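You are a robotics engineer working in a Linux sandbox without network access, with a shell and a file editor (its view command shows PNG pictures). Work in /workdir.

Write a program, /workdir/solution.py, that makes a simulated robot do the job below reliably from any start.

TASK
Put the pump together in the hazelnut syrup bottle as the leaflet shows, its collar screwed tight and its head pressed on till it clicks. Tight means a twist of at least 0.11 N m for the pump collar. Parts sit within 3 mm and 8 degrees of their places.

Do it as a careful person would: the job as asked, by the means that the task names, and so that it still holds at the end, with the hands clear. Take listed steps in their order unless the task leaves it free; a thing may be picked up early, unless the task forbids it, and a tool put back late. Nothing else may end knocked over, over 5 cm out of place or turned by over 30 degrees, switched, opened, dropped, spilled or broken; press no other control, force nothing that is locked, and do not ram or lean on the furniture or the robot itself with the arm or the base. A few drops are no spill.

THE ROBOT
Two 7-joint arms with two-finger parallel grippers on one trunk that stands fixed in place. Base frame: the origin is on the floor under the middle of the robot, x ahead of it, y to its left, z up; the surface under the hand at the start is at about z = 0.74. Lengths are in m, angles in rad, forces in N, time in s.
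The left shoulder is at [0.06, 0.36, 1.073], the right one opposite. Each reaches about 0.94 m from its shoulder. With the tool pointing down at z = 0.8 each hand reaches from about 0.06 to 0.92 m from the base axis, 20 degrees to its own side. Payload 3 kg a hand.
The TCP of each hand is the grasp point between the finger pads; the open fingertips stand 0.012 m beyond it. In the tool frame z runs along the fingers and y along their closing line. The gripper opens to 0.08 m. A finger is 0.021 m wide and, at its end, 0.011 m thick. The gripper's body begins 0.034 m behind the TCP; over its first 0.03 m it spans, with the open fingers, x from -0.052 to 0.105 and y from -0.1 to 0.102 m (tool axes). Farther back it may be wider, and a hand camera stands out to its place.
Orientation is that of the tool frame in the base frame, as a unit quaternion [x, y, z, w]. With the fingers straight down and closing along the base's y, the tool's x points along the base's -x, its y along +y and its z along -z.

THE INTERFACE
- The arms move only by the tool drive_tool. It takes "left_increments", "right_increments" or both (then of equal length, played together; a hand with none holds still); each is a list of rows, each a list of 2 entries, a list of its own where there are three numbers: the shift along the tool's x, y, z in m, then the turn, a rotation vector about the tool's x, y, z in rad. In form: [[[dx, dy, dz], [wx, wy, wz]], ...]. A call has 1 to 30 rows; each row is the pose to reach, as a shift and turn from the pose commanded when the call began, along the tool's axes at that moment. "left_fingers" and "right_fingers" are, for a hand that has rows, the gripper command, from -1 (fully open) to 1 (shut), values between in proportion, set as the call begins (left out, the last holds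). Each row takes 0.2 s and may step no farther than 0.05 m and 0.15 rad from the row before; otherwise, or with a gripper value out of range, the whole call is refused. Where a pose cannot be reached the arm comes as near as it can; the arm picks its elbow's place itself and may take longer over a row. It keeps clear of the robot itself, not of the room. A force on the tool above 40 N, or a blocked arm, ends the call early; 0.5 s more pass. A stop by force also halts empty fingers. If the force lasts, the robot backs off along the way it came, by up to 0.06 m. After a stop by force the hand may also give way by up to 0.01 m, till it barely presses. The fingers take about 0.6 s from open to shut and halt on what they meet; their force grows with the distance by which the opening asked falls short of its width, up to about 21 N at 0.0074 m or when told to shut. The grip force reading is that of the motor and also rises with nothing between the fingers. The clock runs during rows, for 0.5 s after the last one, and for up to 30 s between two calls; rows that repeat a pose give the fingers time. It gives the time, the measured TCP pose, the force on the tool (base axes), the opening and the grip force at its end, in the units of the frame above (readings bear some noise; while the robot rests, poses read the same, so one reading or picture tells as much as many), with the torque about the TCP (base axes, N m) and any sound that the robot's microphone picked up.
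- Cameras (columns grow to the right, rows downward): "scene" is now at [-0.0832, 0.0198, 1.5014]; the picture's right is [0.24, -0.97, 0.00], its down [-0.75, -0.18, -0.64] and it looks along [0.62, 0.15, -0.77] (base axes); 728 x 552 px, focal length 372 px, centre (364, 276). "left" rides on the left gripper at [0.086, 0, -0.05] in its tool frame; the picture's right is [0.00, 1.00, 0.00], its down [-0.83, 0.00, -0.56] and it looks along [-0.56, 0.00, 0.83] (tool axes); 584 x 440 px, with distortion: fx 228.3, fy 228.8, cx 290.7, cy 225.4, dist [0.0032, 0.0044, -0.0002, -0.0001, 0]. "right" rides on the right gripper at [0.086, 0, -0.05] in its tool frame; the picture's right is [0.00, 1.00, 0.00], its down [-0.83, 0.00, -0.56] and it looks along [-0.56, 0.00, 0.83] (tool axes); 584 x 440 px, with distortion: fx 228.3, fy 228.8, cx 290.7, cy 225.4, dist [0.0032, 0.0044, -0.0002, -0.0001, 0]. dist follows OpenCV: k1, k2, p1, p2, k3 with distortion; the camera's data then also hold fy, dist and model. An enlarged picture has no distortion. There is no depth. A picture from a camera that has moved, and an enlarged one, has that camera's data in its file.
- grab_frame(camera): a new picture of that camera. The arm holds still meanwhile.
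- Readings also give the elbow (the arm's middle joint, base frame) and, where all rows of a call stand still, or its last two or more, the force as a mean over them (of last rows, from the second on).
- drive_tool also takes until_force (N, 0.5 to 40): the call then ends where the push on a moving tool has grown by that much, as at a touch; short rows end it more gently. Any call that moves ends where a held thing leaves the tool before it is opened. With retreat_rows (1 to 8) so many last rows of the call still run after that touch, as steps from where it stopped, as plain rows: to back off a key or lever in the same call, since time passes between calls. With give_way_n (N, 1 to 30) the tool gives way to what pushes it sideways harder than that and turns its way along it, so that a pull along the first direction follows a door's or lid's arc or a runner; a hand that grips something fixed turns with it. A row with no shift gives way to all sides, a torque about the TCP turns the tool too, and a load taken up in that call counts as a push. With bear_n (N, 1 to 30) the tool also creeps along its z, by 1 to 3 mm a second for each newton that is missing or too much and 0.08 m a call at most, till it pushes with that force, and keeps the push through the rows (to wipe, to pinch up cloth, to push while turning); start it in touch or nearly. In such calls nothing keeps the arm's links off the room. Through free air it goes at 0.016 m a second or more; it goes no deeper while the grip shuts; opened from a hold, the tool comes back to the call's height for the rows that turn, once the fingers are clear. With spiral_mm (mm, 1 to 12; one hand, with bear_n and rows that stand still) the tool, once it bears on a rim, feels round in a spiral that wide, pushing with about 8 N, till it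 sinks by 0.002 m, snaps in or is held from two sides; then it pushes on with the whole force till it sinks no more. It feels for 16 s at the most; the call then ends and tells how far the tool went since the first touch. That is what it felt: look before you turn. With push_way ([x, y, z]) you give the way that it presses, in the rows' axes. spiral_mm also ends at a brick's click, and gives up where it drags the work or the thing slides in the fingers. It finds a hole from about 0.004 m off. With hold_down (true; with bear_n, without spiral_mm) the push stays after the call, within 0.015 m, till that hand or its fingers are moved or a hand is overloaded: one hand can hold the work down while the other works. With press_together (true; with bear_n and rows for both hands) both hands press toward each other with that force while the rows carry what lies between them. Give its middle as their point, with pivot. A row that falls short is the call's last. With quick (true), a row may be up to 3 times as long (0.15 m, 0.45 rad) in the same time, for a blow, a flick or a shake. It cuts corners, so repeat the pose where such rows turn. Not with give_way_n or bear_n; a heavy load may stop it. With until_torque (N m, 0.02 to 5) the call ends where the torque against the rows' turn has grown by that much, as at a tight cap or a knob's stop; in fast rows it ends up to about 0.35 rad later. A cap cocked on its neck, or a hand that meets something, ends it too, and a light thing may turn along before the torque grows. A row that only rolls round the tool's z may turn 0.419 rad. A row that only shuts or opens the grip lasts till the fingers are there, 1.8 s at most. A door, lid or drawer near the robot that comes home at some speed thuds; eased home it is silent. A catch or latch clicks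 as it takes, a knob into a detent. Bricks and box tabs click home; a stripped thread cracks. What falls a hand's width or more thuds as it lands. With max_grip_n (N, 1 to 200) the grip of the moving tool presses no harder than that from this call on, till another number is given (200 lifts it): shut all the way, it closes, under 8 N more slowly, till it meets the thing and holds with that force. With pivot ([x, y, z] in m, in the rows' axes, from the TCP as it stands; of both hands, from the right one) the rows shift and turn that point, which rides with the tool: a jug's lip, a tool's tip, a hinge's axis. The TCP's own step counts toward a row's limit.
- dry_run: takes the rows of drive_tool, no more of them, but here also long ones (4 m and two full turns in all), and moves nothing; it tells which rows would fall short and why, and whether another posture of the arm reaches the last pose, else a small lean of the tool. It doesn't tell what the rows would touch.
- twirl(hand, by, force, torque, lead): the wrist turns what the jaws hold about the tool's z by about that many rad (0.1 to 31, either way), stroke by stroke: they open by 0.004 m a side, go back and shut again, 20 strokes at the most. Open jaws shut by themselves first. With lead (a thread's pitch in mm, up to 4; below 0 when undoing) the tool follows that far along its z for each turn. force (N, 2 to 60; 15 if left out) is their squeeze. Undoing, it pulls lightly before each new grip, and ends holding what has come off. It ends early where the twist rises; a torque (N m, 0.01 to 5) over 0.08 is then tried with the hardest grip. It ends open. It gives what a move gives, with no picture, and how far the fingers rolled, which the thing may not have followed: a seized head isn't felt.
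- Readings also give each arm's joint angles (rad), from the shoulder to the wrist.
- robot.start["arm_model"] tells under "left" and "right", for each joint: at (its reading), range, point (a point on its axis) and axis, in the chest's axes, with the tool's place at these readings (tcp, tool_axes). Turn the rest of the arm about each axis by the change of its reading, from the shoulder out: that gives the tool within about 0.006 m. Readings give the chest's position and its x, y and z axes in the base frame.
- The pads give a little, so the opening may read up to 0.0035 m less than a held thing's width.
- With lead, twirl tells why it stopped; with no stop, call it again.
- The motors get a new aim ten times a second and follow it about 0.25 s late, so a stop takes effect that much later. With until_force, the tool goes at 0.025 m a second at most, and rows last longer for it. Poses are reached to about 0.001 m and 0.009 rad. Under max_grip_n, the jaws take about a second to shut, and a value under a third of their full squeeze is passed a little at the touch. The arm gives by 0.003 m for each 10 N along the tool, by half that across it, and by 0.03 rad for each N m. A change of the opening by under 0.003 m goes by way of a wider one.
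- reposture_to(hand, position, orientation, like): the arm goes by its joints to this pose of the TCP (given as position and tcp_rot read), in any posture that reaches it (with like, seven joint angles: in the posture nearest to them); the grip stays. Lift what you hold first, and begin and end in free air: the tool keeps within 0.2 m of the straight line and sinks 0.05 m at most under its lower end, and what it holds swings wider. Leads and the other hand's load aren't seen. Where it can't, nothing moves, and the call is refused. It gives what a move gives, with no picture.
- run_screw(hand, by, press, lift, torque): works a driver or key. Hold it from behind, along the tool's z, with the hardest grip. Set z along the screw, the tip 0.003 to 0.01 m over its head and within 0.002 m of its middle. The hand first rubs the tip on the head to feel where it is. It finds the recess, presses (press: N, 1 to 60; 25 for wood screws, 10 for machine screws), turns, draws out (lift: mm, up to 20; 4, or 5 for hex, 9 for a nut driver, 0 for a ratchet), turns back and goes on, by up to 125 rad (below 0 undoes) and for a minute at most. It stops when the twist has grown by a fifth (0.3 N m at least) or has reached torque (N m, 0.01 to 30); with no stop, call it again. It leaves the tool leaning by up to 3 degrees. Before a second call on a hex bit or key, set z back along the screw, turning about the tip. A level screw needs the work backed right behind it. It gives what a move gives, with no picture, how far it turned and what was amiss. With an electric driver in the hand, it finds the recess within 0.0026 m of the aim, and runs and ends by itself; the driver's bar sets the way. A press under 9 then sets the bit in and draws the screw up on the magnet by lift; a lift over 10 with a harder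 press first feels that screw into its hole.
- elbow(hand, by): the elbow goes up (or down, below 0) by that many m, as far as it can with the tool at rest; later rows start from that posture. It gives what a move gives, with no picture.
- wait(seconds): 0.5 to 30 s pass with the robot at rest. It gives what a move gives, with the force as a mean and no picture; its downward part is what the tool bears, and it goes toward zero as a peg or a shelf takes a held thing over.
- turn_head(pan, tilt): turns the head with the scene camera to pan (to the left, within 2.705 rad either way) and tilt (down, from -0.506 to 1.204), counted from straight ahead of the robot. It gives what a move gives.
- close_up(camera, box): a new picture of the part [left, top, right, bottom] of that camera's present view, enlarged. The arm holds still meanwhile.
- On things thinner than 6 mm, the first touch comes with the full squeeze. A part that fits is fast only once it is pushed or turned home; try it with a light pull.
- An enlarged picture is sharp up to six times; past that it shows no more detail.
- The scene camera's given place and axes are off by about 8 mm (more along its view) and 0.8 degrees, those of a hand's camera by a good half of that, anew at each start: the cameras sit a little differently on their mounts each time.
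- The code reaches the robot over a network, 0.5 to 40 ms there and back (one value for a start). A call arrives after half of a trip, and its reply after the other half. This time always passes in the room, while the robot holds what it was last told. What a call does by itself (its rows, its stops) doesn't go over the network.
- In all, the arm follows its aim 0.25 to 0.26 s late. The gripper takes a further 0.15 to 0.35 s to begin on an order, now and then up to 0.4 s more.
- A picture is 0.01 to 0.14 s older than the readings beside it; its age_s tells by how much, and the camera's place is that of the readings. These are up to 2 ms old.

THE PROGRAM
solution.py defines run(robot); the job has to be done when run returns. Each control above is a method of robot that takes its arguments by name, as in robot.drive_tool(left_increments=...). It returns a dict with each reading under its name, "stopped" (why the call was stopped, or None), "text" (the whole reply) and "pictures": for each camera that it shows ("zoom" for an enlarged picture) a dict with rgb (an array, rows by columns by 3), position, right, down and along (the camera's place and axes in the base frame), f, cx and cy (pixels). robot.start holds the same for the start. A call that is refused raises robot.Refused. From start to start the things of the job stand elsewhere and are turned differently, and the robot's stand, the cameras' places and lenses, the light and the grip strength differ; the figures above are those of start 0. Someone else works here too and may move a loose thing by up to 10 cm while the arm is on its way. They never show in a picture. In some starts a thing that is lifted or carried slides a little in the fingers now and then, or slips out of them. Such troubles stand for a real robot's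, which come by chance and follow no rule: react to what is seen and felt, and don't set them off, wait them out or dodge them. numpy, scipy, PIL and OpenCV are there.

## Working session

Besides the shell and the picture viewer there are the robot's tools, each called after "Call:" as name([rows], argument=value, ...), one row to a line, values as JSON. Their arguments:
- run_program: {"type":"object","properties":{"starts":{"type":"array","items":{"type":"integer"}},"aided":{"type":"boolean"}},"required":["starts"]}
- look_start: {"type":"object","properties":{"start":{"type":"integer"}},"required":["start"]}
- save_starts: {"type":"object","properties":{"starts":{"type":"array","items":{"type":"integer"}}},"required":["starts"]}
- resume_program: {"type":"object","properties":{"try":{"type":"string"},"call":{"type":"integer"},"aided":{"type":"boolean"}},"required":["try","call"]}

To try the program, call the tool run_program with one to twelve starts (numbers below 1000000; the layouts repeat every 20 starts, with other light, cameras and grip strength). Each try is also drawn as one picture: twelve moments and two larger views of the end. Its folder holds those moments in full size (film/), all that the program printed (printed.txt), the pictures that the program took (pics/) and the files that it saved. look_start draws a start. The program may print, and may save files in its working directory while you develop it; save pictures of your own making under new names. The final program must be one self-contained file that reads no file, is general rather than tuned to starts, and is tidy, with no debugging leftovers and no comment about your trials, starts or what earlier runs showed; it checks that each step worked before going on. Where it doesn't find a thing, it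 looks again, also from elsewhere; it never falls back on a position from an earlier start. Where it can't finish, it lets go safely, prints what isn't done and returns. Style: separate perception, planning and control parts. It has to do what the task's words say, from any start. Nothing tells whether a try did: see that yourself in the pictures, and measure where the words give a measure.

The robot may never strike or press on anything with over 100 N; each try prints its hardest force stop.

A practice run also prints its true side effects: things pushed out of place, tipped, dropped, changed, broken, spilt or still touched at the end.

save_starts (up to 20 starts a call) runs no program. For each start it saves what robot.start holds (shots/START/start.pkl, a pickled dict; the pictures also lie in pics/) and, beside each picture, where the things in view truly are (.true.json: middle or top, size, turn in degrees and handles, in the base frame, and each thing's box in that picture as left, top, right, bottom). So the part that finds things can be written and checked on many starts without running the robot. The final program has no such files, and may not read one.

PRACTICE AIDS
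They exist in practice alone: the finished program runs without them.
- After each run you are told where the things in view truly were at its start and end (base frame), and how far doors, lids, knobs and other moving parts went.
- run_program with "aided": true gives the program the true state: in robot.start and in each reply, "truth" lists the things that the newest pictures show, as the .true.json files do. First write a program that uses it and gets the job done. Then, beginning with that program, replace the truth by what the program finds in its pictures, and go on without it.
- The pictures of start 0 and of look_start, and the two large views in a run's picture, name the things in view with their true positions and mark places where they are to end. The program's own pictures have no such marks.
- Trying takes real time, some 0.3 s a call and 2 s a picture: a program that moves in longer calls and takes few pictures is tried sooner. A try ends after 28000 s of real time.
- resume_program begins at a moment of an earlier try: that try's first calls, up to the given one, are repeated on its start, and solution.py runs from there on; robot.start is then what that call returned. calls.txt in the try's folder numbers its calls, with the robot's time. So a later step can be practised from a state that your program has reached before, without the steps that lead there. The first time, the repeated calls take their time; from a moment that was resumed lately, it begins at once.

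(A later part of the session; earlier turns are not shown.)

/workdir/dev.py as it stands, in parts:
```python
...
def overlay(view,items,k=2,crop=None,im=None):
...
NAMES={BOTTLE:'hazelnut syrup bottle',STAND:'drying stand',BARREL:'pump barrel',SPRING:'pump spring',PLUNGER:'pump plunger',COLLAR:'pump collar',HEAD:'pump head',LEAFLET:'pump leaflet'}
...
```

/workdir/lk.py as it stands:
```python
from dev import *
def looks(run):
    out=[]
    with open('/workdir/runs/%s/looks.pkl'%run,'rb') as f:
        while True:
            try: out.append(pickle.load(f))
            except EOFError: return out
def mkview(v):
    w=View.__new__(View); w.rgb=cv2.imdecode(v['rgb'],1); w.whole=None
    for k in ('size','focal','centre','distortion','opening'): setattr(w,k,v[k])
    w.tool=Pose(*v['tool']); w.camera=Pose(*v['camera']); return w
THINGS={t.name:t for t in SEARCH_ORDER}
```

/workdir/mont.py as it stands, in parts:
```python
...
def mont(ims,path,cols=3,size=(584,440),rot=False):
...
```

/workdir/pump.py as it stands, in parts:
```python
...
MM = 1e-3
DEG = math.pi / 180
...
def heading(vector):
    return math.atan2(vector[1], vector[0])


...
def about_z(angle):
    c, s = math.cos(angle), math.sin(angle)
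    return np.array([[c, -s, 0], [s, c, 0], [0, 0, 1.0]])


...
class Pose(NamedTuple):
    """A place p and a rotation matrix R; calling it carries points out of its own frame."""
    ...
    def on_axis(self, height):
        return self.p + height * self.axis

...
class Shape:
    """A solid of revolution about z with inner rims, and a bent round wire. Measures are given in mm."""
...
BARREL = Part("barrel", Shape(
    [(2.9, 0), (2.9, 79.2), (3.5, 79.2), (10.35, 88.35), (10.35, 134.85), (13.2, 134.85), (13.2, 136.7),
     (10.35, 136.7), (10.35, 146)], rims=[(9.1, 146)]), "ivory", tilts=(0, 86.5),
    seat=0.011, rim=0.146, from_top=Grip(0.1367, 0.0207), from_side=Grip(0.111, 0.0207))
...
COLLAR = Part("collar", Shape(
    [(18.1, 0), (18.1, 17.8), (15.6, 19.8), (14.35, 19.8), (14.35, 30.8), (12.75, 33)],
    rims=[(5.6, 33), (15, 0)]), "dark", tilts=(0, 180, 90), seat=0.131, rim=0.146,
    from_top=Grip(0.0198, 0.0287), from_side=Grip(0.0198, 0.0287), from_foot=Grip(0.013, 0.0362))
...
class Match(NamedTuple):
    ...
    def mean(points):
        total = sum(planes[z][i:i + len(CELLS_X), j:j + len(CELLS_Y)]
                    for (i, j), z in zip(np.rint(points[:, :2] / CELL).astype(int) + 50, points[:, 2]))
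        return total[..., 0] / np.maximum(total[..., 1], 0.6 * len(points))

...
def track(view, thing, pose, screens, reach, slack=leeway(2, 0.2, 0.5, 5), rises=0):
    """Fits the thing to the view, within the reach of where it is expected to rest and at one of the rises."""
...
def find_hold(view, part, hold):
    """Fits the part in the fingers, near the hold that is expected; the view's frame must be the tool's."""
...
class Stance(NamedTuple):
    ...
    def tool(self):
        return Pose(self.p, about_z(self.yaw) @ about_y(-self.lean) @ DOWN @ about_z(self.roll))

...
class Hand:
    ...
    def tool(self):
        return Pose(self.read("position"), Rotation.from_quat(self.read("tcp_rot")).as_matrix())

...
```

```bash
cd /workdir; for s in 28; do echo == $s; sed -n '/screw_down/,/find_label/p' runs/019_start$s/printed.txt | sed 's/track bottle su.*err//; s/stopped in row \([0-9]*\).*hand): the \([a-z]*\).*/STOP \1 \2/' | grep -v "stopped:" | cut -c1-170 | head -48; done; grep -n "" runs/019_start28/calls.txt | sed -n 215,250p | tr '\n' ';'; python3 - <<'E'
from lk import *
L=looks('019_start28')
print(L[-1][4]['pump collar'])
E
```

```text
== 28
  [212 t=225 real=345] screw_down []
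    [215]  [-0.7  1.2  0.7] tilt 0.1/0 true [0.531, -0.112, 0.812] yaw -32.0 collar [[0.531, -0.112, 0.896], -178.0]
   turn 16 0.3 6.799999999999917 [1.4 0.2 9.2] [-0.14  0.18  0.03] None
   stroke 0 False 7.199999999999873
    [227]  [0.2 0.2 0.7] tilt 0.0/0 true [0.53, -0.112, 0.812] yaw -32.0 collar [[0.53, -0.112, 0.894], -93.0]
   turn 15 0.3 3.5999999999999366 [-1.4  4.2 21.7] [ 0.03 -0.02 -0.08] None
   stroke 1 False 3.8999999999999035
    [242]  [0.1 0.8 0.7] tilt 0.0/0 true [0.531, -0.112, 0.812] yaw -32.0 collar [[0.531, -0.112, 0.892], 11.0]
   turn 15 0.3 1.5999999999999348 [-3.1  4.3 18.8] [ 0.12 -0.03 -0.01] None
   stroke 2 False 2.0999999999998797
    [257]  [0.1 0.7 0.7] tilt 0.0/0 true [0.531, -0.112, 0.812] yaw -33.0 collar [[0.531, -0.112, 0.89], 112.0]
   turn 6 0.3 0.7999999999999119 [-4.1  1.9 22.8] [-0.04 -0.05 -0.05] None
   turn 29 0.1 -1.3000000000000789 [-0.9  3.1 21.3] [-0.04 -0.04  0.04] None
   stroke 3 False -0.700000000000145
    [272]  [0.4 0.7 0.6] tilt 0.0/0 true [0.531, -0.112, 0.812] yaw -33.0 collar [[0.531, -0.112, 0.888], -155.0]
   turn 30 0.1 -1.3000000000000789 [-1.4  0.5  2.3] [ 0.04  0.07 -0.01] STOP 3 torque
   twist 0.005 [-3.2  5.2 24.4]
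   twist 0.004999999999999999 [-2.6  7.6 32.1]
   twist 0.015 [ 0.3  4.3 23.6]
   twist 0.01 [-0.1  5.2 28. ]
   twist 0.045 [ 0.5  3.8 27.3]
   twist 0.034999999999999996 [ 0.4  3.6 29.2]
   twist 0.02 [ 0.4  3.4 26.4]
   stroke 4 True -1.000000000000112
    [308]  [ 3.7 -0.1 -1.2] tilt 0.0/4 true [0.526, -0.11, 0.814] yaw -24.0 collar [[0.522, -0.113, 0.889], -164.0]
Could not screw the collar tight yet: the bottle is not where it was
  [308 t=361 real=601] recover []
    [317] track drying stand su 0.84 vi 1.00 moved [0.13 1.24 0.27] err [-1.   0.2  6.4] tilt 0.3/0 true [0.577, 0.075, 0.773]
    [318]  [-0.4  0.4  0.6] tilt 0.5/0 true [0.53, -0.107, 0.812] yaw -24.0 collar [[0.53, -0.107, 0.888], -163.0]
    [319] track head su 0.80 vi 1.00 moved [ 0.44  0.22 -0.09] err [ 0.4  0.3 -0.5] tilt 0.4/0 true [0.422, 0.142, 0.753] dyaw -0.4
  [319 t=372 real=623] screw_down []
    [323]  [-0.6  1.2  0.7] tilt 0.1/0 true [0.53, -0.107, 0.812] yaw -24.0 collar [[0.53, -0.107, 0.888], -163.0]
   turn 16 0.3 8.199999999999985 [ 0.3  0.4 -0.1] [ 0.   -0.02 -0.06] STOP 2 torque
   stroke 0 True 8.599999999999941
    [338]  [0.8 1.3 0.7] tilt 0.1/0 true [0.531, -0.108, 0.812] yaw -27.0 collar [[0.531, -0.108, 0.888], -166.0]
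   turn 17 0.3 7.099999999999995 [-0.1 -1.6  0.7] [-0.09 -0.01  0.03] STOP 2 torque
   stroke 1 True 7.59999999999994
    [353]  [0.8 0.7 0.7] tilt 0.1/0 true [0.532, -0.11, 0.812] yaw -37.0 collar [[0.532, -0.11, 0.888], -177.0]
   turn 17 0.3 7.59999999999994 [1.2 0.8 0.3] [0.03 0.02 0.  ] STOP 4 torque
   stroke 2 True 8.299999999999862
    [368]  [0.9 1.  0.7] tilt 0.1/0 true [0.535, -0.112, 0.812] yaw -41.0 collar [[0.535, -0.112, 0.888], 176.0]
   turn 17 0.3 7.299999999999973 [0.4 0.6 0.2] [ 0.   -0.02  0.02] STOP 2 torque
   stroke 3 True 7.799999999999918
    [383]  [1.  1.4 0.7] tilt 0.1/0 true [0.536, -0.113, 0.812] yaw -51.0 collar [[0.536, -0.113, 0.888], 166.0]
   turn 17 0.3 6.599999999999939 [-0.5  0.4  1.2] [-0.03  0.09 -0.01] STOP 3 torque
   stroke 4 True 6.899999999999906
    [398]  [0.5 0.6 0.6] tilt 0.1/0 true [0.536, -0.115, 0.812] yaw -50.0 collar [[0.536, -0.115, 0.888], 168.0]
   turn 17 0.3 6.899999999999906 [-1.4  0.1  1. ] [ 0.05  0.2  -0.04] STOP 2 torque
215:215 228.6 s close_up;216:216 231.6 s drive_tool;217:217 232.3 s drive_tool;218:218 233.4 s drive_tool;219:219 234.1 s drive_tool;220:220 235.2 s drive_tool;221:221 239.1 s drive_tool;222:222 240.4 s drive_tool;223:223 241.5 s drive_tool;224:224 242.2 s drive_tool;225:225 247.1 s drive_tool;226:226 250.8 s drive_tool;227:227 250.8 s close_up;228:228 251.9 s drive_tool;229:229 252.7 s drive_tool;230:230 253.4 s drive_tool;231:231 254.1 s drive_tool;232:232 254.8 s drive_tool;233:233 256.4 s drive_tool;234:234 257.1 s drive_tool;235:235 258.2 s drive_tool;236:236 261.9 s drive_tool;237:237 263.1 s drive_tool;238:238 264.3 s drive_tool;239:239 265.0 s drive_tool;240:240 269.9 s drive_tool;241:241 273.6 s drive_tool;242:242 273.6 s close_up;243:243 274.7 s drive_tool;244:244 275.4 s drive_tool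;245:245 276.1 s drive_tool;246:246 276.8 s drive_tool;247:247 277.5 s drive_tool;248:248 279.5 s drive_tool;249:249 280.2 s drive_tool;250:250 281.4 s drive_tool;{'name': 'pump collar', 'centre': [0.595, -0.173, 0.887], 'size': [0.036, 0.036, 0.033], 'yaw': -8.0, 'tilt': 0, 'foot_top_z': [0.871, 0.904], 'n': 1125}
```

```bash
cd /workdir; sed -n 272,286p runs/019_start28/calls.txt | tr '\n' ';'; echo; sed -n 261,276p runs/019_start23/calls.txt | tr '\n' ';'; cat > exp.py <<'E'
import numpy as np
from scipy.spatial.transform import Rotation
np.set_printoptions(precision=2, suppress=True, linewidth=200)
def run(robot):
    S=robot.start
    side='left' if S['left_position'][2]<S['right_position'][2] else 'right'
    st={'r':S}
    def drive(rows,**o):
        o[side+'_increments']=[[list(map(float,a)),list(map(float,b))] for a,b in rows]
        r=st['r']=robot.drive_tool(**o); return r
    def g(k): return np.array(st['r'].get(side+'_'+k,[np.nan]*3),float)
    def show(tag):
        print(tag,'p',g('position')*1000,'F',g('ft_force'),'mean',g('mean force'),'T',g('ft_torque'),(st['r']['stopped'] or '')[:60])
    def truth():
        T={t['name']:t for t in robot.grab_frame(camera=side)['truth']}
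        b,c=T['hazelnut syrup bottle'],T['pump collar']; print('     truth',b['centre'],b['yaw'],b['tilt'],'collar',c['yaw'],'rel',(c['yaw']-b['yaw'])%360)
    Z=((0,0,0),(0,0,0))
    def bear(push):
        drive([Z]*4,bear_n=push); show('bear')
        for i in range(6):
            F=g('mean force'); F=g('ft_force') if np.isnan(F).any() else F.copy(); F[2]=0
            if np.linalg.norm(F)<0.9: break
            R=Rotation.from_quat(g('tcp_rot')).as_matrix()
            drive([(R.T@F*0.00017,(0,0,0))]*4,bear_n=push); show(' null')
    drive([Z],**{side+'_fingers':1}); drive([Z]); print(g('width')); truth()
    for tq in (0.06,0.09,0.12,0.15,0.18,0.21,0.24):
        bear(29)
        y0=Rotation.from_quat(g('tcp_rot'))
        drive([((0,0,0),(0,0,0.025*k)) for k in range(1,(31 if tq<0.07 else 15))],bear_n=29,until_torque=tq); show('turn %.2f'%tq)
        print('     turned',np.degrees((y0.inv()*Rotation.from_quat(g('tcp_rot'))).as_rotvec()))
        truth()
E
cp exp.py solution.py
```

```text
272 323.8 s close_up;273 324.9 s drive_tool;274 325.6 s drive_tool;275 326.5 s drive_tool;276 327.2 s drive_tool;277 327.9 s drive_tool;278 329.5 s drive_tool;279 330.2 s drive_tool;280 331.3 s drive_tool;281 332.3 s drive_tool;282 333.6 s drive_tool;283 334.7 s drive_tool;284 335.7 s wait;285 336.7 s wait;286 337.8 s drive_tool;
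261 319.2 s close_up;262 320.4 s drive_tool;263 321.1 s drive_tool;264 321.8 s drive_tool;265 322.5 s drive_tool;266 323.3 s drive_tool;267 324.4 s drive_tool;268 325.1 s drive_tool;269 326.2 s drive_tool;270 332.7 s drive_tool;271 335.2 s drive_tool;272 336.5 s drive_tool;273 337.6 s drive_tool;274 338.6 s wait;275 339.6 s wait;276 340.8 s drive_tool;
```

Call:
resume_program(try="019_start28", call=277, aided=true)

```text
start 28: the program ran to its end; ended at 399 s after 62 calls; force stops 0; side effects: pump collar is still touched; picture: runs/020_start28/film.png
truly, at the start (base frame, m): hazelnut syrup bottle middle [0.531, -0.113, 0.812], turned -32.0 degrees; pump barrel middle [0.588, 0.153, 0.825], turned -98.0 degrees; pump spring middle [0.624, 0.231, 0.758], turned -178.0 degrees; pump plunger middle [0.41, 0.067, 0.767], turned 11.0 degrees; pump collar middle [0.398, 0.248, 0.756], turned -177.0 degrees; pump head middle [0.422, 0.142, 0.753], turned -40.0 degrees; pump leaflet middle [0.826, -0.077, 0.873], turned -86.0 degrees; drying stand middle [0.577, 0.075, 0.773], turned -98.0 degrees; worn burr middle [0.46, 0.51, 0.752], turned -70.0 degrees; scrap tray middle [0.61, 0.51, 0.754], turned -90.0 degrees
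truly, at the end (base frame, m): hazelnut syrup bottle middle [0.531, -0.112, 0.812], turned -34.0 degrees; pump barrel middle [0.531, -0.112, 0.824], turned -98.0 degrees; pump plunger middle [0.531, -0.112, 0.906], turned 12.0 degrees; pump collar middle [0.531, -0.112, 0.887], turned 180.0 degrees; pump head middle [0.422, 0.142, 0.753], turned -40.0 degrees; drying stand middle [0.577, 0.075, 0.773], turned -98.0 degrees; pump leaflet middle [0.826, -0.077, 0.873], turned -86.0 degrees; blue espresso cup middle [0.44, -0.64, 0.771], turned -85.0 degrees; red espresso cup middle [0.43, -0.75, 0.771], turned -78.0 degrees; green espresso cup middle [0.555, -0.635, 0.771], turned -110.0 degrees
 21.77] T [0.51 0.46 0.02] 
 null p [ 531.8 -112.5  902.3] F [-5.2  6.1 27.9] mean [-5.66  5.64 28.21] T [0.43 0.33 0.  ] 
 null p [ 531.7 -112.3  902. ] F [-2.9  3.8 29. ] mean [-2.96  3.4  28.26] T [0.45 0.33 0.  ] 
 null p [ 531.7 -112.4  902. ] F [-2.8  2.7 28.8] mean [-2.98  3.03 28.34] T [ 0.45  0.32 -0.05] 
 null p [ 531.6 -112.2  902. ] F [ 1.2  0.5 29.3] mean [ 0.44  0.76 29.67] T [0.4  0.28 0.01] 
turn 0.18 p [ 531.4 -112.2  902. ] F [-0.2  1.3  3.6] mean [nan nan nan] T [0.19 0.21 0.01] stopped in row 3 (left hand): the torque grew by the amount 
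     turned [-0.22  0.1   2.09]
     truth [0.532, -0.112, 0.812] -32.0 0 collar -171.0 rel 221.0
bear p [ 532.1 -113.   902.4] F [-6.1  7.  28.4] mean [-5.23  5.1  21.79] T [0.51 0.49 0.03] 
 null p [ 531.9 -112.6  902.3] F [-5.   5.4 29.6] mean [-5.89  5.79 28.44] T [0.5  0.37 0.02] 
 null p [ 531.7 -112.5  902.2] F [-4.2  3.4 28.6] mean [-3.06  2.99 28.5 ] T [ 0.5   0.32 -0.06] 
 null p [ 531.7 -112.5  902.2] F [-2.2  4.1 28.5] mean [-2.42  2.54 28.17] T [ 0.44  0.33 -0.08] 
 null p [ 531.4 -112.2  902.3] F [ 0.6  0.7 28.6] mean [ 0.83  0.48 29.28] T [ 0.46  0.32 -0.02] 
 null p [ 531.5 -112.2  902.3] F [-0.8 -0.1 29.5] mean [-1.32  0.36 29.5 ] T [0.43 0.32 0.  ] 
 null p [ 531.4 -112.1  902.3] F [ 0.2  0.3 28.8] mean [ 0.91 -0.01 28.79] T [ 0.4   0.29 -0.04] 
turn 0.21 p [ 531.1 -112.1  902.2] F [0.4 0.8 2.3] mean [nan nan nan] T [ 0.06  0.08 -0.03] stopped in row 8 (left hand): the torque grew by the amount 
     turned [0.01 0.1  8.77]
     truth [0.532, -0.112, 0.812] -33.0 0 collar -179.0 rel 214.0
bear p [ 532.4 -113.4  902.5] F [-6.9  6.8 28.3] mean [-5.56  4.96 21.76] T [0.57 0.48 0.01] 
 null p [ 531.8 -112.8  902.1] F [-6.   4.9 28.5] mean [-5.97  5.84 28.12] T [ 0.41  0.3  -0.01] 
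 null p [ 531.5 -112.6  902.1] F [-3.9  2.6 28.4] mean [-3.41  3.39 28.76] T [0.39 0.29 0.01] 
 null p [ 531.5 -112.6  902.1] F [-2.7  3.2 28.1] mean [-2.58  2.97 28.7 ] T [0.4  0.31 0.07] 
 null p [ 531.3 -112.5  902.1] F [ 0.8  1.5 30. ] mean [-0.93  0.39 28.86] T [0.43 0.26 0.04] 
 null p [ 531.3 -112.5  902.1] F [-1.7  0.4 29.6] mean [-0.87  0.24 29.17] T [0.43 0.24 0.  ] 
 null p [ 531.2 -112.5  902. ] F [ 0.5  0.3 28.5] mean [ 0.39  0.14 28.63] T [0.41 0.22 0.03] 
turn 0.24 p [ 530.9 -112.3  902. ] F [-1.2  1.6  3.9] mean [nan nan nan] T [0.07 0.11 0.  ] stopped in row 3 (left hand): the torque grew by the amount 
     turned [0.   0.24 0.91]
     truth [0.531, -0.112, 0.812] -34.0 0 collar 180.0 rel 214.0
```

```bash
cd /workdir; cat runs/020_start28/printed.txt | cut -c1-170 | head -60
```

```text
0.0279
     truth [0.531, -0.112, 0.813] -35.0 0 collar -158.0 rel 237.0
bear p [ 531.7 -113.3  902.8] F [-4.1  3.9 26.3] mean [-3.17  2.84 19.77] T [ 0.15  0.06 -0.03] 
 null p [ 531.6 -113.2  902.6] F [-5.3  4.7 29.2] mean [-4.48  4.51 28.92] T [0.12 0.13 0.  ] 
 null p [ 531.3 -112.6  902.3] F [-1.8  3.1 29. ] mean [-2.34  2.47 28.72] T [ 0.12  0.01 -0.01] 
 null p [ 531.2 -112.5  902.3] F [-0.9  1.3 29.4] mean [-1.68  2.06 28.7 ] T [ 0.14  0.05 -0.03] 
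 null p [ 531.1 -112.5  902.2] F [-1.2  0.3 28.7] mean [-0.94  0.93 28.53] T [ 0.19  0.06 -0.02] 
 null p [ 531.1 -112.5  902.2] F [-0.8  0.3 27.9] mean [-0.78  0.82 29.01] T [ 0.23  0.04 -0.09] 
 null p [ 531.  -112.4  902.2] F [ 1.9 -1.9 27.5] mean [ 0.49 -1.45 28.39] T [ 0.22  0.03 -0.02] 
turn 0.06 p [ 531.4 -112.6  902.4] F [-0.9  1.5  1. ] mean [nan nan nan] T [0.08 0.14 0.01] stopped in row 3 (left hand): the torque grew by the amount 
     turned [-0.36  0.02  1.09]
     truth [0.531, -0.112, 0.813] -34.0 0 collar -158.0 rel 236.0
bear p [ 532.  -113.5  902.5] F [-7.1  6.1 28.9] mean [-5.22  5.04 21.74] T [0.42 0.5  0.02] 
 null p [ 531.4 -113.   902.4] F [-5.5  5.4 30.8] mean [-5.62  5.13 28.74] T [0.37 0.47 0.04] 
 null p [ 531.2 -112.7  902.4] F [-4.8  4.6 29. ] mean [-4.22  4.25 28.1 ] T [ 0.17  0.25 -0.03] 
 null p [ 531.  -112.6  902.4] F [-0.5  0.  29. ] mean [-1.08  1.58 29.28] T [ 0.22  0.31 -0.04] 
 null p [ 531.  -112.6  902.4] F [-1.   0.8 29.4] mean [-0.95  1.47 28.81] T [ 0.26  0.25 -0.07] 
 null p [ 531.  -112.6  902.4] F [-0.7  1.  28.7] mean [-0.35  0.9  28.66] T [ 0.24  0.28 -0.02] 
 null p [ 531.  -112.5  902.4] F [-1.1  1.5 28.5] mean [-0.47  1.28 28.98] T [ 0.26  0.29 -0.06] 
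turn 0.09 p [ 530.9 -112.1  902.2] F [0.5 0.8 0.9] mean [nan nan nan] T [0.02 0.03 0.  ] stopped in row 3 (left hand): the torque grew by the amount 
     turned [-0.21 -0.04  1.89]
     truth [0.531, -0.112, 0.813] -33.0 0 collar -160.0 rel 233.0
bear p [ 532.1 -113.5  902.4] F [-6.9  6.8 29. ] mean [-4.42  5.9  21.5 ] T [0.52 0.5  0.01] 
 null p [ 531.3 -112.5  902.3] F [-3.6  6.1 27.1] mean [-4.87  5.96 28.26] T [0.28 0.28 0.01] 
 null p [ 531.3 -112.4  902.2] F [-3.2  4.5 28.2] mean [-2.96  4.15 28.37] T [ 0.32  0.37 -0.04] 
 null p [ 531.3 -112.4  902.2] F [-3.4  3.1 30.5] mean [-2.71  2.88 29.05] T [ 0.3   0.35 -0.11] 
 null p [ 531.1 -112.3  902.2] F [ 0.6  1.6 27.7] mean [ 0.48  1.65 28.49] T [ 0.32  0.33 -0.05] 
 null p [ 531.1 -112.3  902.2] F [ 0.2  1.5 29.2] mean [-0.1   1.66 28.7 ] T [ 0.35  0.32 -0.02] 
 null p [ 531.  -112.2  902.2] F [ 1.9 -0.2 28.6] mean [ 0.73 -0.53 28.47] T [ 0.25  0.32 -0.04] 
turn 0.12 p [ 531.  -112.2  902.3] F [0.6 0.4 2.5] mean [nan nan nan] T [0.12 0.18 0.01] stopped in row 3 (left hand): the torque grew by the amount 
     turned [-0.07 -0.11  2.7 ]
     truth [0.532, -0.112, 0.813] -33.0 0 collar -162.0 rel 231.0
bear p [ 531.7 -112.9  902.3] F [-5.7  6.1 27.6] mean [-4.02  4.72 21.39] T [0.43 0.47 0.01] 
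 null p [ 531.6 -112.6  902.2] F [-4.6  5.4 30.1] mean [-5.2   5.35 28.68] T [0.45 0.41 0.04] 
 null p [ 531.5 -112.5  902.2] F [-2.   3.6 27.6] mean [-2.54  2.96 28.14] T [0.43 0.38 0.02] 
 null p [ 531.4 -112.4  902.2] F [-0.8  1.4 28.7] mean [-2.39  2.16 28.53] T [ 0.41  0.36 -0.02] 
 null p [ 531.3 -112.4  902.2] F [-0.4  0.9 29.9] mean [ 0.52  0.37 28.92] T [0.37 0.38 0.01] 
turn 0.15 p [ 531.3 -112.1  902.2] F [0.3 0.4 0.7] mean [nan nan nan] T [0.03 0.03 0.01] stopped in row 6 (left hand): the torque grew by the amount 
     turned [-0.06  0.06  6.09]
     truth [0.532, -0.112, 0.812] -32.0 0 collar -169.0 rel 223.0
bear p [ 531.9 -112.9  902.4] F [-6.1  6.7 28.1] mean [-4.37  5.46 21.77] T [0.51 0.46 0.02] 
 null p [ 531.8 -112.5  902.3] F [-5.2  6.1 27.9] mean [-5.66  5.64 28.21] T [0.43 0.33 0.  ] 
 null p [ 531.7 -112.3  902. ] F [-2.9  3.8 29. ] mean [-2.96  3.4  28.26] T [0.45 0.33 0.  ] 
 null p [ 531.7 -112.4  902. ] F [-2.8  2.7 28.8] mean [-2.98  3.03 28.34] T [ 0.45  0.32 -0.05] 
 null p [ 531.6 -112.2  902. ] F [ 1.2  0.5 29.3] mean [ 0.44  0.76 29.67] T [0.4  0.28 0.01] 
turn 0.18 p [ 531.4 -112.2  902. ] F [-0.2  1.3  3.6] mean [nan nan nan] T [0.19 0.21 0.01] stopped in row 3 (left hand): the torque grew by the amount 
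     turned [-0.22  0.1   2.09]
     truth [0.532, -0.112, 0.812] -32.0 0 collar -171.0 rel 221.0
bear p [ 532.1 -113.   902.4] F [-6.1  7.  28.4] mean [-5.23  5.1  21.79] T [0.51 0.49 0.03] 
 null p [ 531.9 -112.6  902.3] F [-5.   5.4 29.6] mean [-5.89  5.79 28.44] T [0.5  0.37 0.02] 
 null p [ 531.7 -112.5  902.2] F [-4.2  3.4 28.6] mean [-3.06  2.99 28.5 ] T [ 0.5   0.32 -0.06] 
 null p [ 531.7 -112.5  902.2] F [-2.2  4.1 28.5] mean [-2.42  2.54 28.17] T [ 0.44  0.33 -0.08] 
 null p [ 531.4 -112.2  902.3] F [ 0.6  0.7 28.6] mean [ 0.83  0.48 29.28] T [ 0.46  0.32 -0.02] 
 null p [ 531.5 -112.2  902.3] F [-0.8 -0.1 29.5] mean [-1.32  0.36 29.5 ] T [0.43 0.32 0.  ] 
 null p [ 531.4 -112.1  902.3] F [ 0.2  0.3 28.8] mean [ 0.91 -0.01 28.79] T [ 0.4   0.29 -0.04] 
turn 0.21 p [ 531.1 -112.1  902.2] F [0.4 0.8 2.3] mean [nan nan nan] T [ 0.06  0.08 -0.03] stopped in row 8 (left hand): the torque grew by the amount 
     turned [0.01 0.1  8.77]
     truth [0.532, -0.112, 0.812] -33.0 0 collar -179.0 rel 214.0
bear p [ 532.4 -113.4  902.5] F [-6.9  6.8 28.3] mean [-5.56  4.96 21.76] T [0.57 0.48 0.01] 
 null p [ 531.8 -112.8  902.1] F [-6.   4.9 28.5] mean [-5.97  5.84 28.12] T [ 0.41  0.3  -0.01] 
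```

```bash
cd /workdir; cat > t17.py <<'E'
from lk import *
ims=[]
for run in ('019_start23','019_start24'):
    L=looks(run); bottle=None
    for kind,n,v,a,T in L:
        if kind!='track': continue
        V=mkview(v); th=THINGS[a[0]]; pose=Pose(*a[1]); scr=[(THINGS[s].shape,Pose(*p)) for s,p in a[2]]
        if th in (BARREL,COLLAR) and len(a[4])==2:
            t=T[NAMES[th]]; p=Pose(np.r_[pose.p[:2]+about_z(heading(-V.tool.R[:,0]))[:2,0]*0.0005,t['foot_top_z'][0]])
            print(run,n,th.name,p.p,t)
            ims.append(overlay(V,[(th.shape,p,scr)],k=3,crop=1.15)[::-1,::-1])
mont(ims[:6],'pics/m.png',3,(660,660))
E
python3 t17.py
```

```text
019_start23 85 barrel [ 0.5041 -0.1412  0.751 ] {'name': 'pump barrel', 'centre': [0.505, -0.141, 0.824], 'size': [0.026, 0.026, 0.146], 'yaw': -101.0, 'tilt': 0, 'foot_top_z': [0.751, 0.897], 'n': 85}
019_start23 212 collar [ 0.5032 -0.1417  0.88  ] {'name': 'pump collar', 'centre': [0.503, -0.142, 0.896], 'size': [0.036, 0.036, 0.033], 'yaw': -128.0, 'tilt': 0, 'foot_top_z': [0.88, 0.913], 'n': 212}
019_start23 457 collar [ 0.5142 -0.1355  0.871 ] {'name': 'pump collar', 'centre': [0.515, -0.135, 0.887], 'size': [0.036, 0.036, 0.033], 'yaw': 111.0, 'tilt': 0, 'foot_top_z': [0.871, 0.904], 'n': 457}
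019_start24 82 barrel [ 0.4548 -0.1551  0.751 ] {'name': 'pump barrel', 'centre': [0.456, -0.155, 0.824], 'size': [0.026, 0.026, 0.146], 'yaw': -90.0, 'tilt': 0, 'foot_top_z': [0.751, 0.897], 'n': 82}
019_start24 205 collar [ 0.4543 -0.1562  0.88  ] {'name': 'pump collar', 'centre': [0.454, -0.156, 0.896], 'size': [0.036, 0.036, 0.033], 'yaw': 15.0, 'tilt': 0, 'foot_top_z': [0.88, 0.913], 'n': 205}
019_start24 394 collar [ 0.4679 -0.1442  0.871 ] {'name': 'pump collar', 'centre': [0.468, -0.144, 0.887], 'size': [0.036, 0.036, 0.033], 'yaw': -79.0, 'tilt': 0, 'foot_top_z': [0.871, 0.904], 'n': 394}
```

View /workdir/pics/m.png

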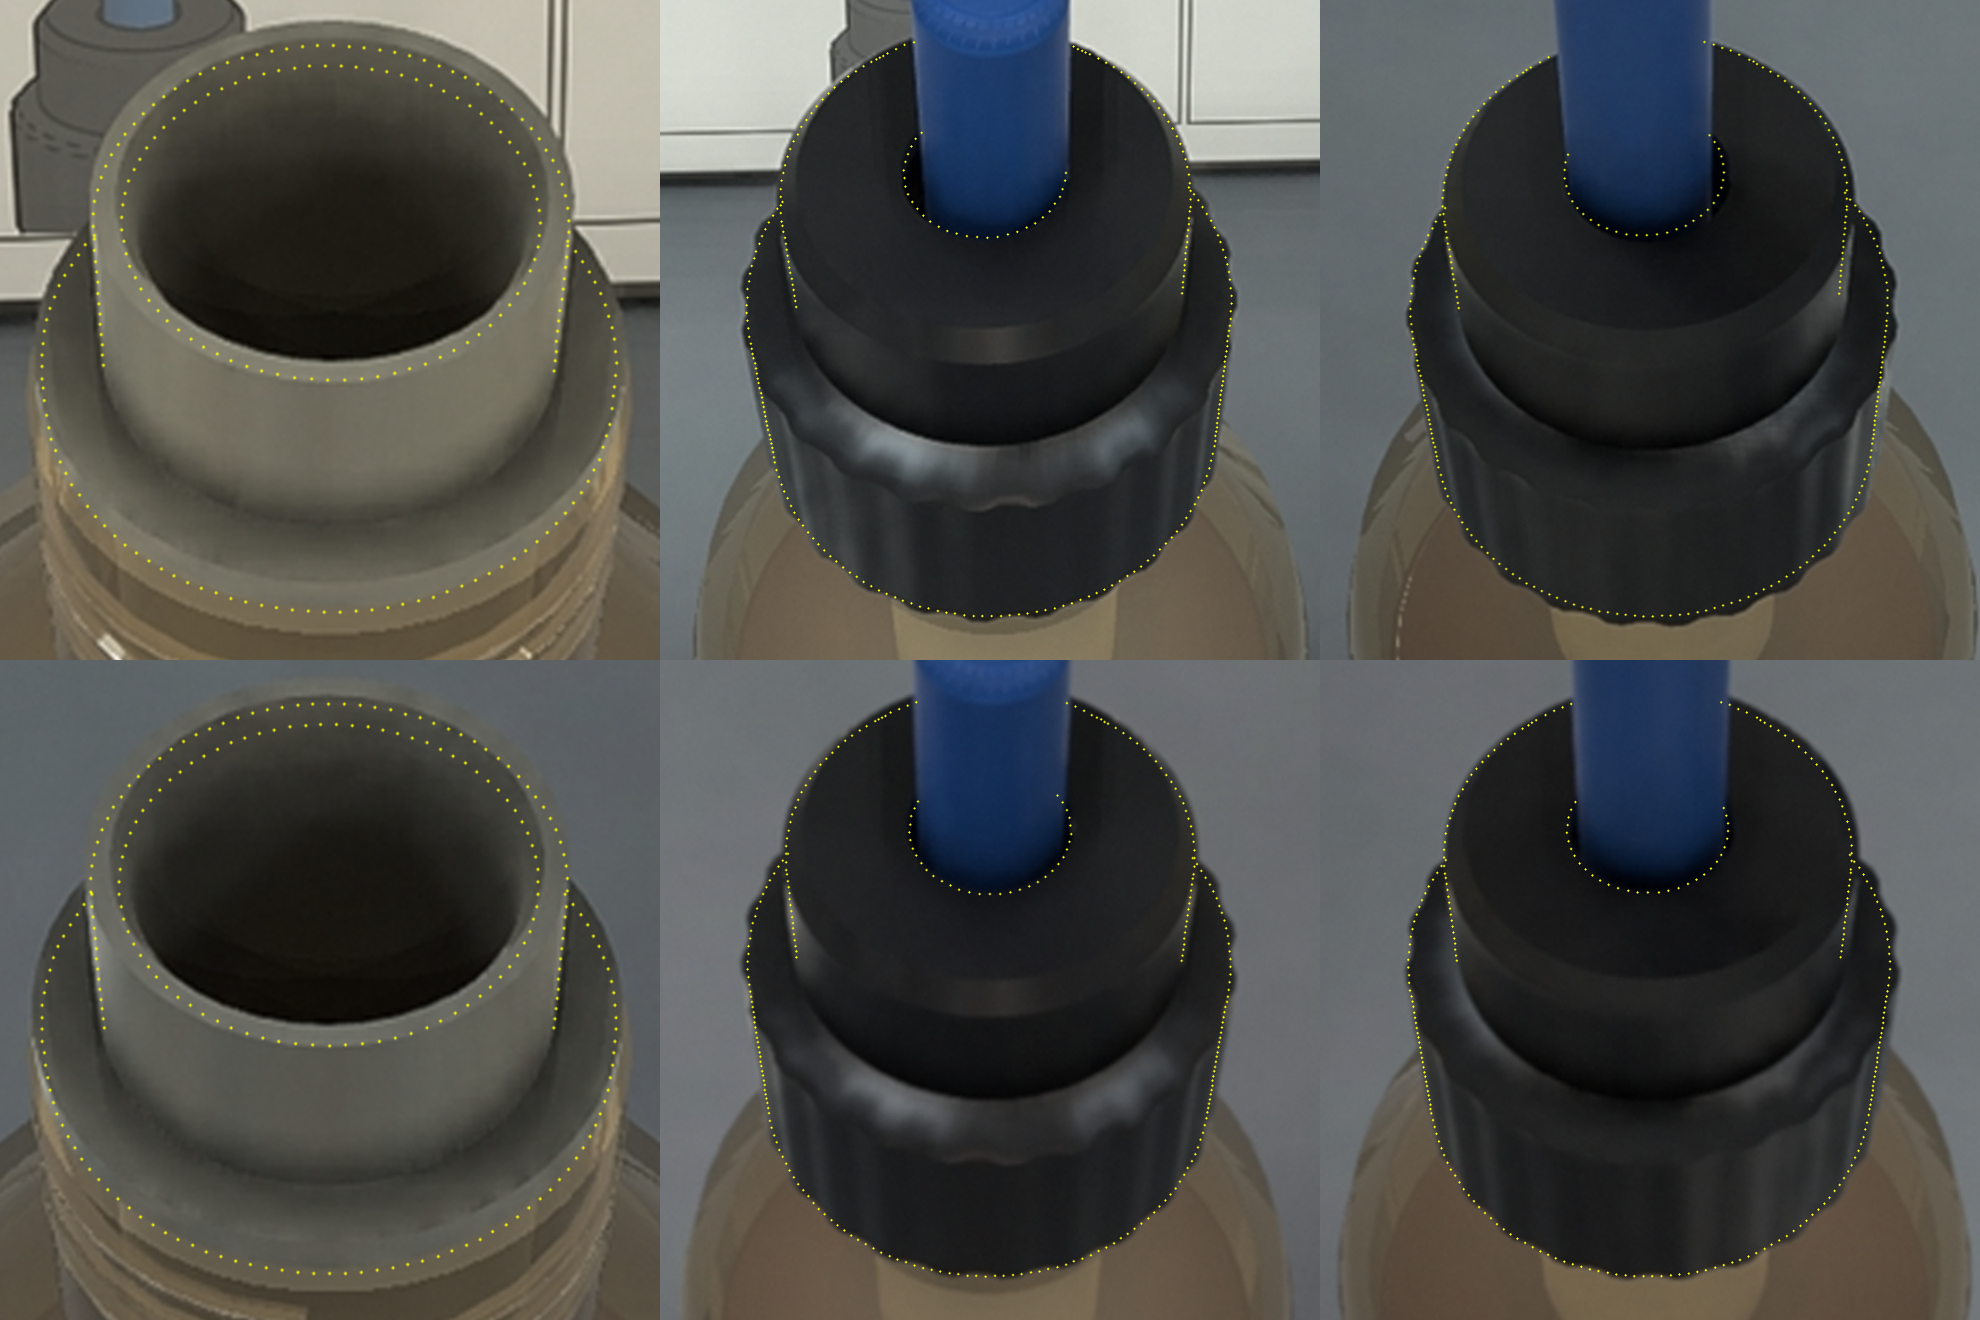

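```bash
cd /workdir; cat > t18.py <<'E'
from lk import *
import dataclasses, pump
runs=[os for os in ('018_start23','019_start23','019_start24','019_start26','019_start28')]
LL=[l for r in runs for l in looks(r) if l[3][0]==sys.argv[1]]
th=THINGS[sys.argv[1]]; base=th.shape
def variant(sr,dz):
    p=base.profile/MM; r=base.rims/MM; p=p.copy(); r=r.copy()
    for q in (p,r):
        q[:,0]*=sr
        if th is BARREL: q[:,1]+=dz*(q[:,1]>50)
        else: q[:,1]*=1+dz/q[:,1].max()
    return Shape(p,r)
for sr,dz in eval(sys.argv[2]):
    object.__setattr__(th,'shape',variant(sr,dz)); out={}
    for kind,n,v,a,T in LL:
        V=mkview(v); t=T.get(NAMES[th])
        if not t: continue
        if kind=='track':
            m=track(V,th,Pose(*a[1]),[(THINGS[s].shape,Pose(*p)) for s,p in a[2]],a[3],*a[4],**a[5]); pose=m.pose; tool=V.tool
            key='seat' if len(a[4])==2 else 'mouth' if abs(t['foot_top_z'][0]-0.751)<0.0005 else 'table'
        else:
            m=find_hold(V,th,Pose(*a[1])); tool=Pose(*a[2]); pose=tool@m.pose; key='hold'
        e=about_z(-heading(-tool.R[:,0]))@(pose.on_axis(base.height/2)-t['centre'])*1000
        out.setdefault(key,[]).append([*e,m.support,pose.tilt/DEG])
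    print(sr,dz,' | '.join('%s %s sd %s'%(k,np.mean(o,0).round(2),np.std(o,0)[[0,2]].round(1)) for k,o in out.items()),flush=True)
E
python3 t18.py barrel "[(1,0),(1.012,0.6),(1.012,1.2),(1.02,0.6),(1.02,1.2)]" > o1.txt & python3 t18.py collar "[(1,0),(1.015,0),(1.015,0.5),(1.025,0),(1.02,0.3)]" > o2.txt; wait; cat o1.txt o2.txt
```

```text
1 0 table [-1.37  0.01  0.64  0.72  1.55] sd [0.3 0.2] | hold [-2.23  0.11  2.1   0.75  1.49] sd [0.5 0.5] | seat [-1.45 -0.12  2.4   0.82  0.31] sd [0.5 0.3] | mouth [0.72 0.15 0.47 0.58 0.88] sd [0.9 0.2]
1.012 0.6 table [-1.15  0.02  0.32  0.81  1.03] sd [0.2 0.2] | hold [-2.09  0.12  0.42  0.7   1.03] sd [0.7 1.1] | seat [-0.61 -0.14  0.69  0.82  0.28] sd [0.4 0.2] | mouth [0.38 0.05 0.42 0.79 0.59] sd [0.6 0.3]
1.012 1.2 table [-1.21  0.02  0.26  0.82  0.49] sd [0.2 0.2] | hold [-2.04  0.14  0.55  0.68  0.53] sd [0.7 0.2] | seat [-0.63 -0.13  0.1   0.82  0.35] sd [0.5 0.3] | mouth [-0.14  0.05  0.28  0.81  0.4 ] sd [0.6 0.3]
1.02 0.6 table [-0.85  0.01  0.21  0.82  0.75] sd [0.2 0.2] | hold [-1.79  0.11  0.12  0.7   1.11] sd [0.7 1.1] | seat [ 0.16 -0.15 -0.13  0.81  0.38] sd [0.7 0.2] | mouth [0.15 0.06 0.18 0.81 0.33] sd [0.7 0.3]
1.02 1.2 table [-1.    0.01  0.1   0.81  0.42] sd [0.2 0.2] | hold [-1.97  0.12  0.86  0.64  0.32] sd [0.3 0.9] | seat [ 0.15 -0.16 -0.72  0.81  0.33] sd [0.6 0.2] | mouth [-0.58  0.1   0.09  0.78  0.26] sd [0.7 0.2]
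1 0 table [-0.26 -0.4   1.08  0.68  0.99] sd [0.5 0.2] | hold [-0.82 -0.12  1.43  0.83  1.02] sd [0.4 0.4] | seat [-1.3  -0.06  2.77  0.9   0.69] sd [0.4 0.1]
1.015 0 table [-0.11 -0.39  0.84  0.82  0.31] sd [0.5 0.1] | hold [-0.01 -0.09  0.82  0.92  0.93] sd [0.4 0.3] | seat [-0.1  -0.05  1.06  0.9   0.36] sd [0.3 0.2]
1.015 0.5 table [-0.22 -0.39  0.68  0.79  0.19] sd [0.5 0.1] | hold [ 0.46 -0.09  0.09  0.87  1.03] sd [0.4 0.3] | seat [ 0.07 -0.05  0.49  0.89  0.72] sd [0.3 0.1]
1.025 0 table [ 0.03 -0.4   0.59  0.78  0.26] sd [0.6 0.1] | hold [ 0.67 -0.07  0.34  0.93  0.88] sd [0.4 0.2] | seat [ 0.73 -0.04 -0.11  0.87  0.16] sd [0.4 0.2]
1.02 0.3 table [-0.1  -0.4   0.61  0.77  0.19] sd [0.6 0.1] | hold [ 0.59 -0.07  0.15  0.91  0.95] sd [0.4 0.3] | seat [ 0.4  -0.05  0.15  0.89  0.48] sd [0.4 0.2]
```

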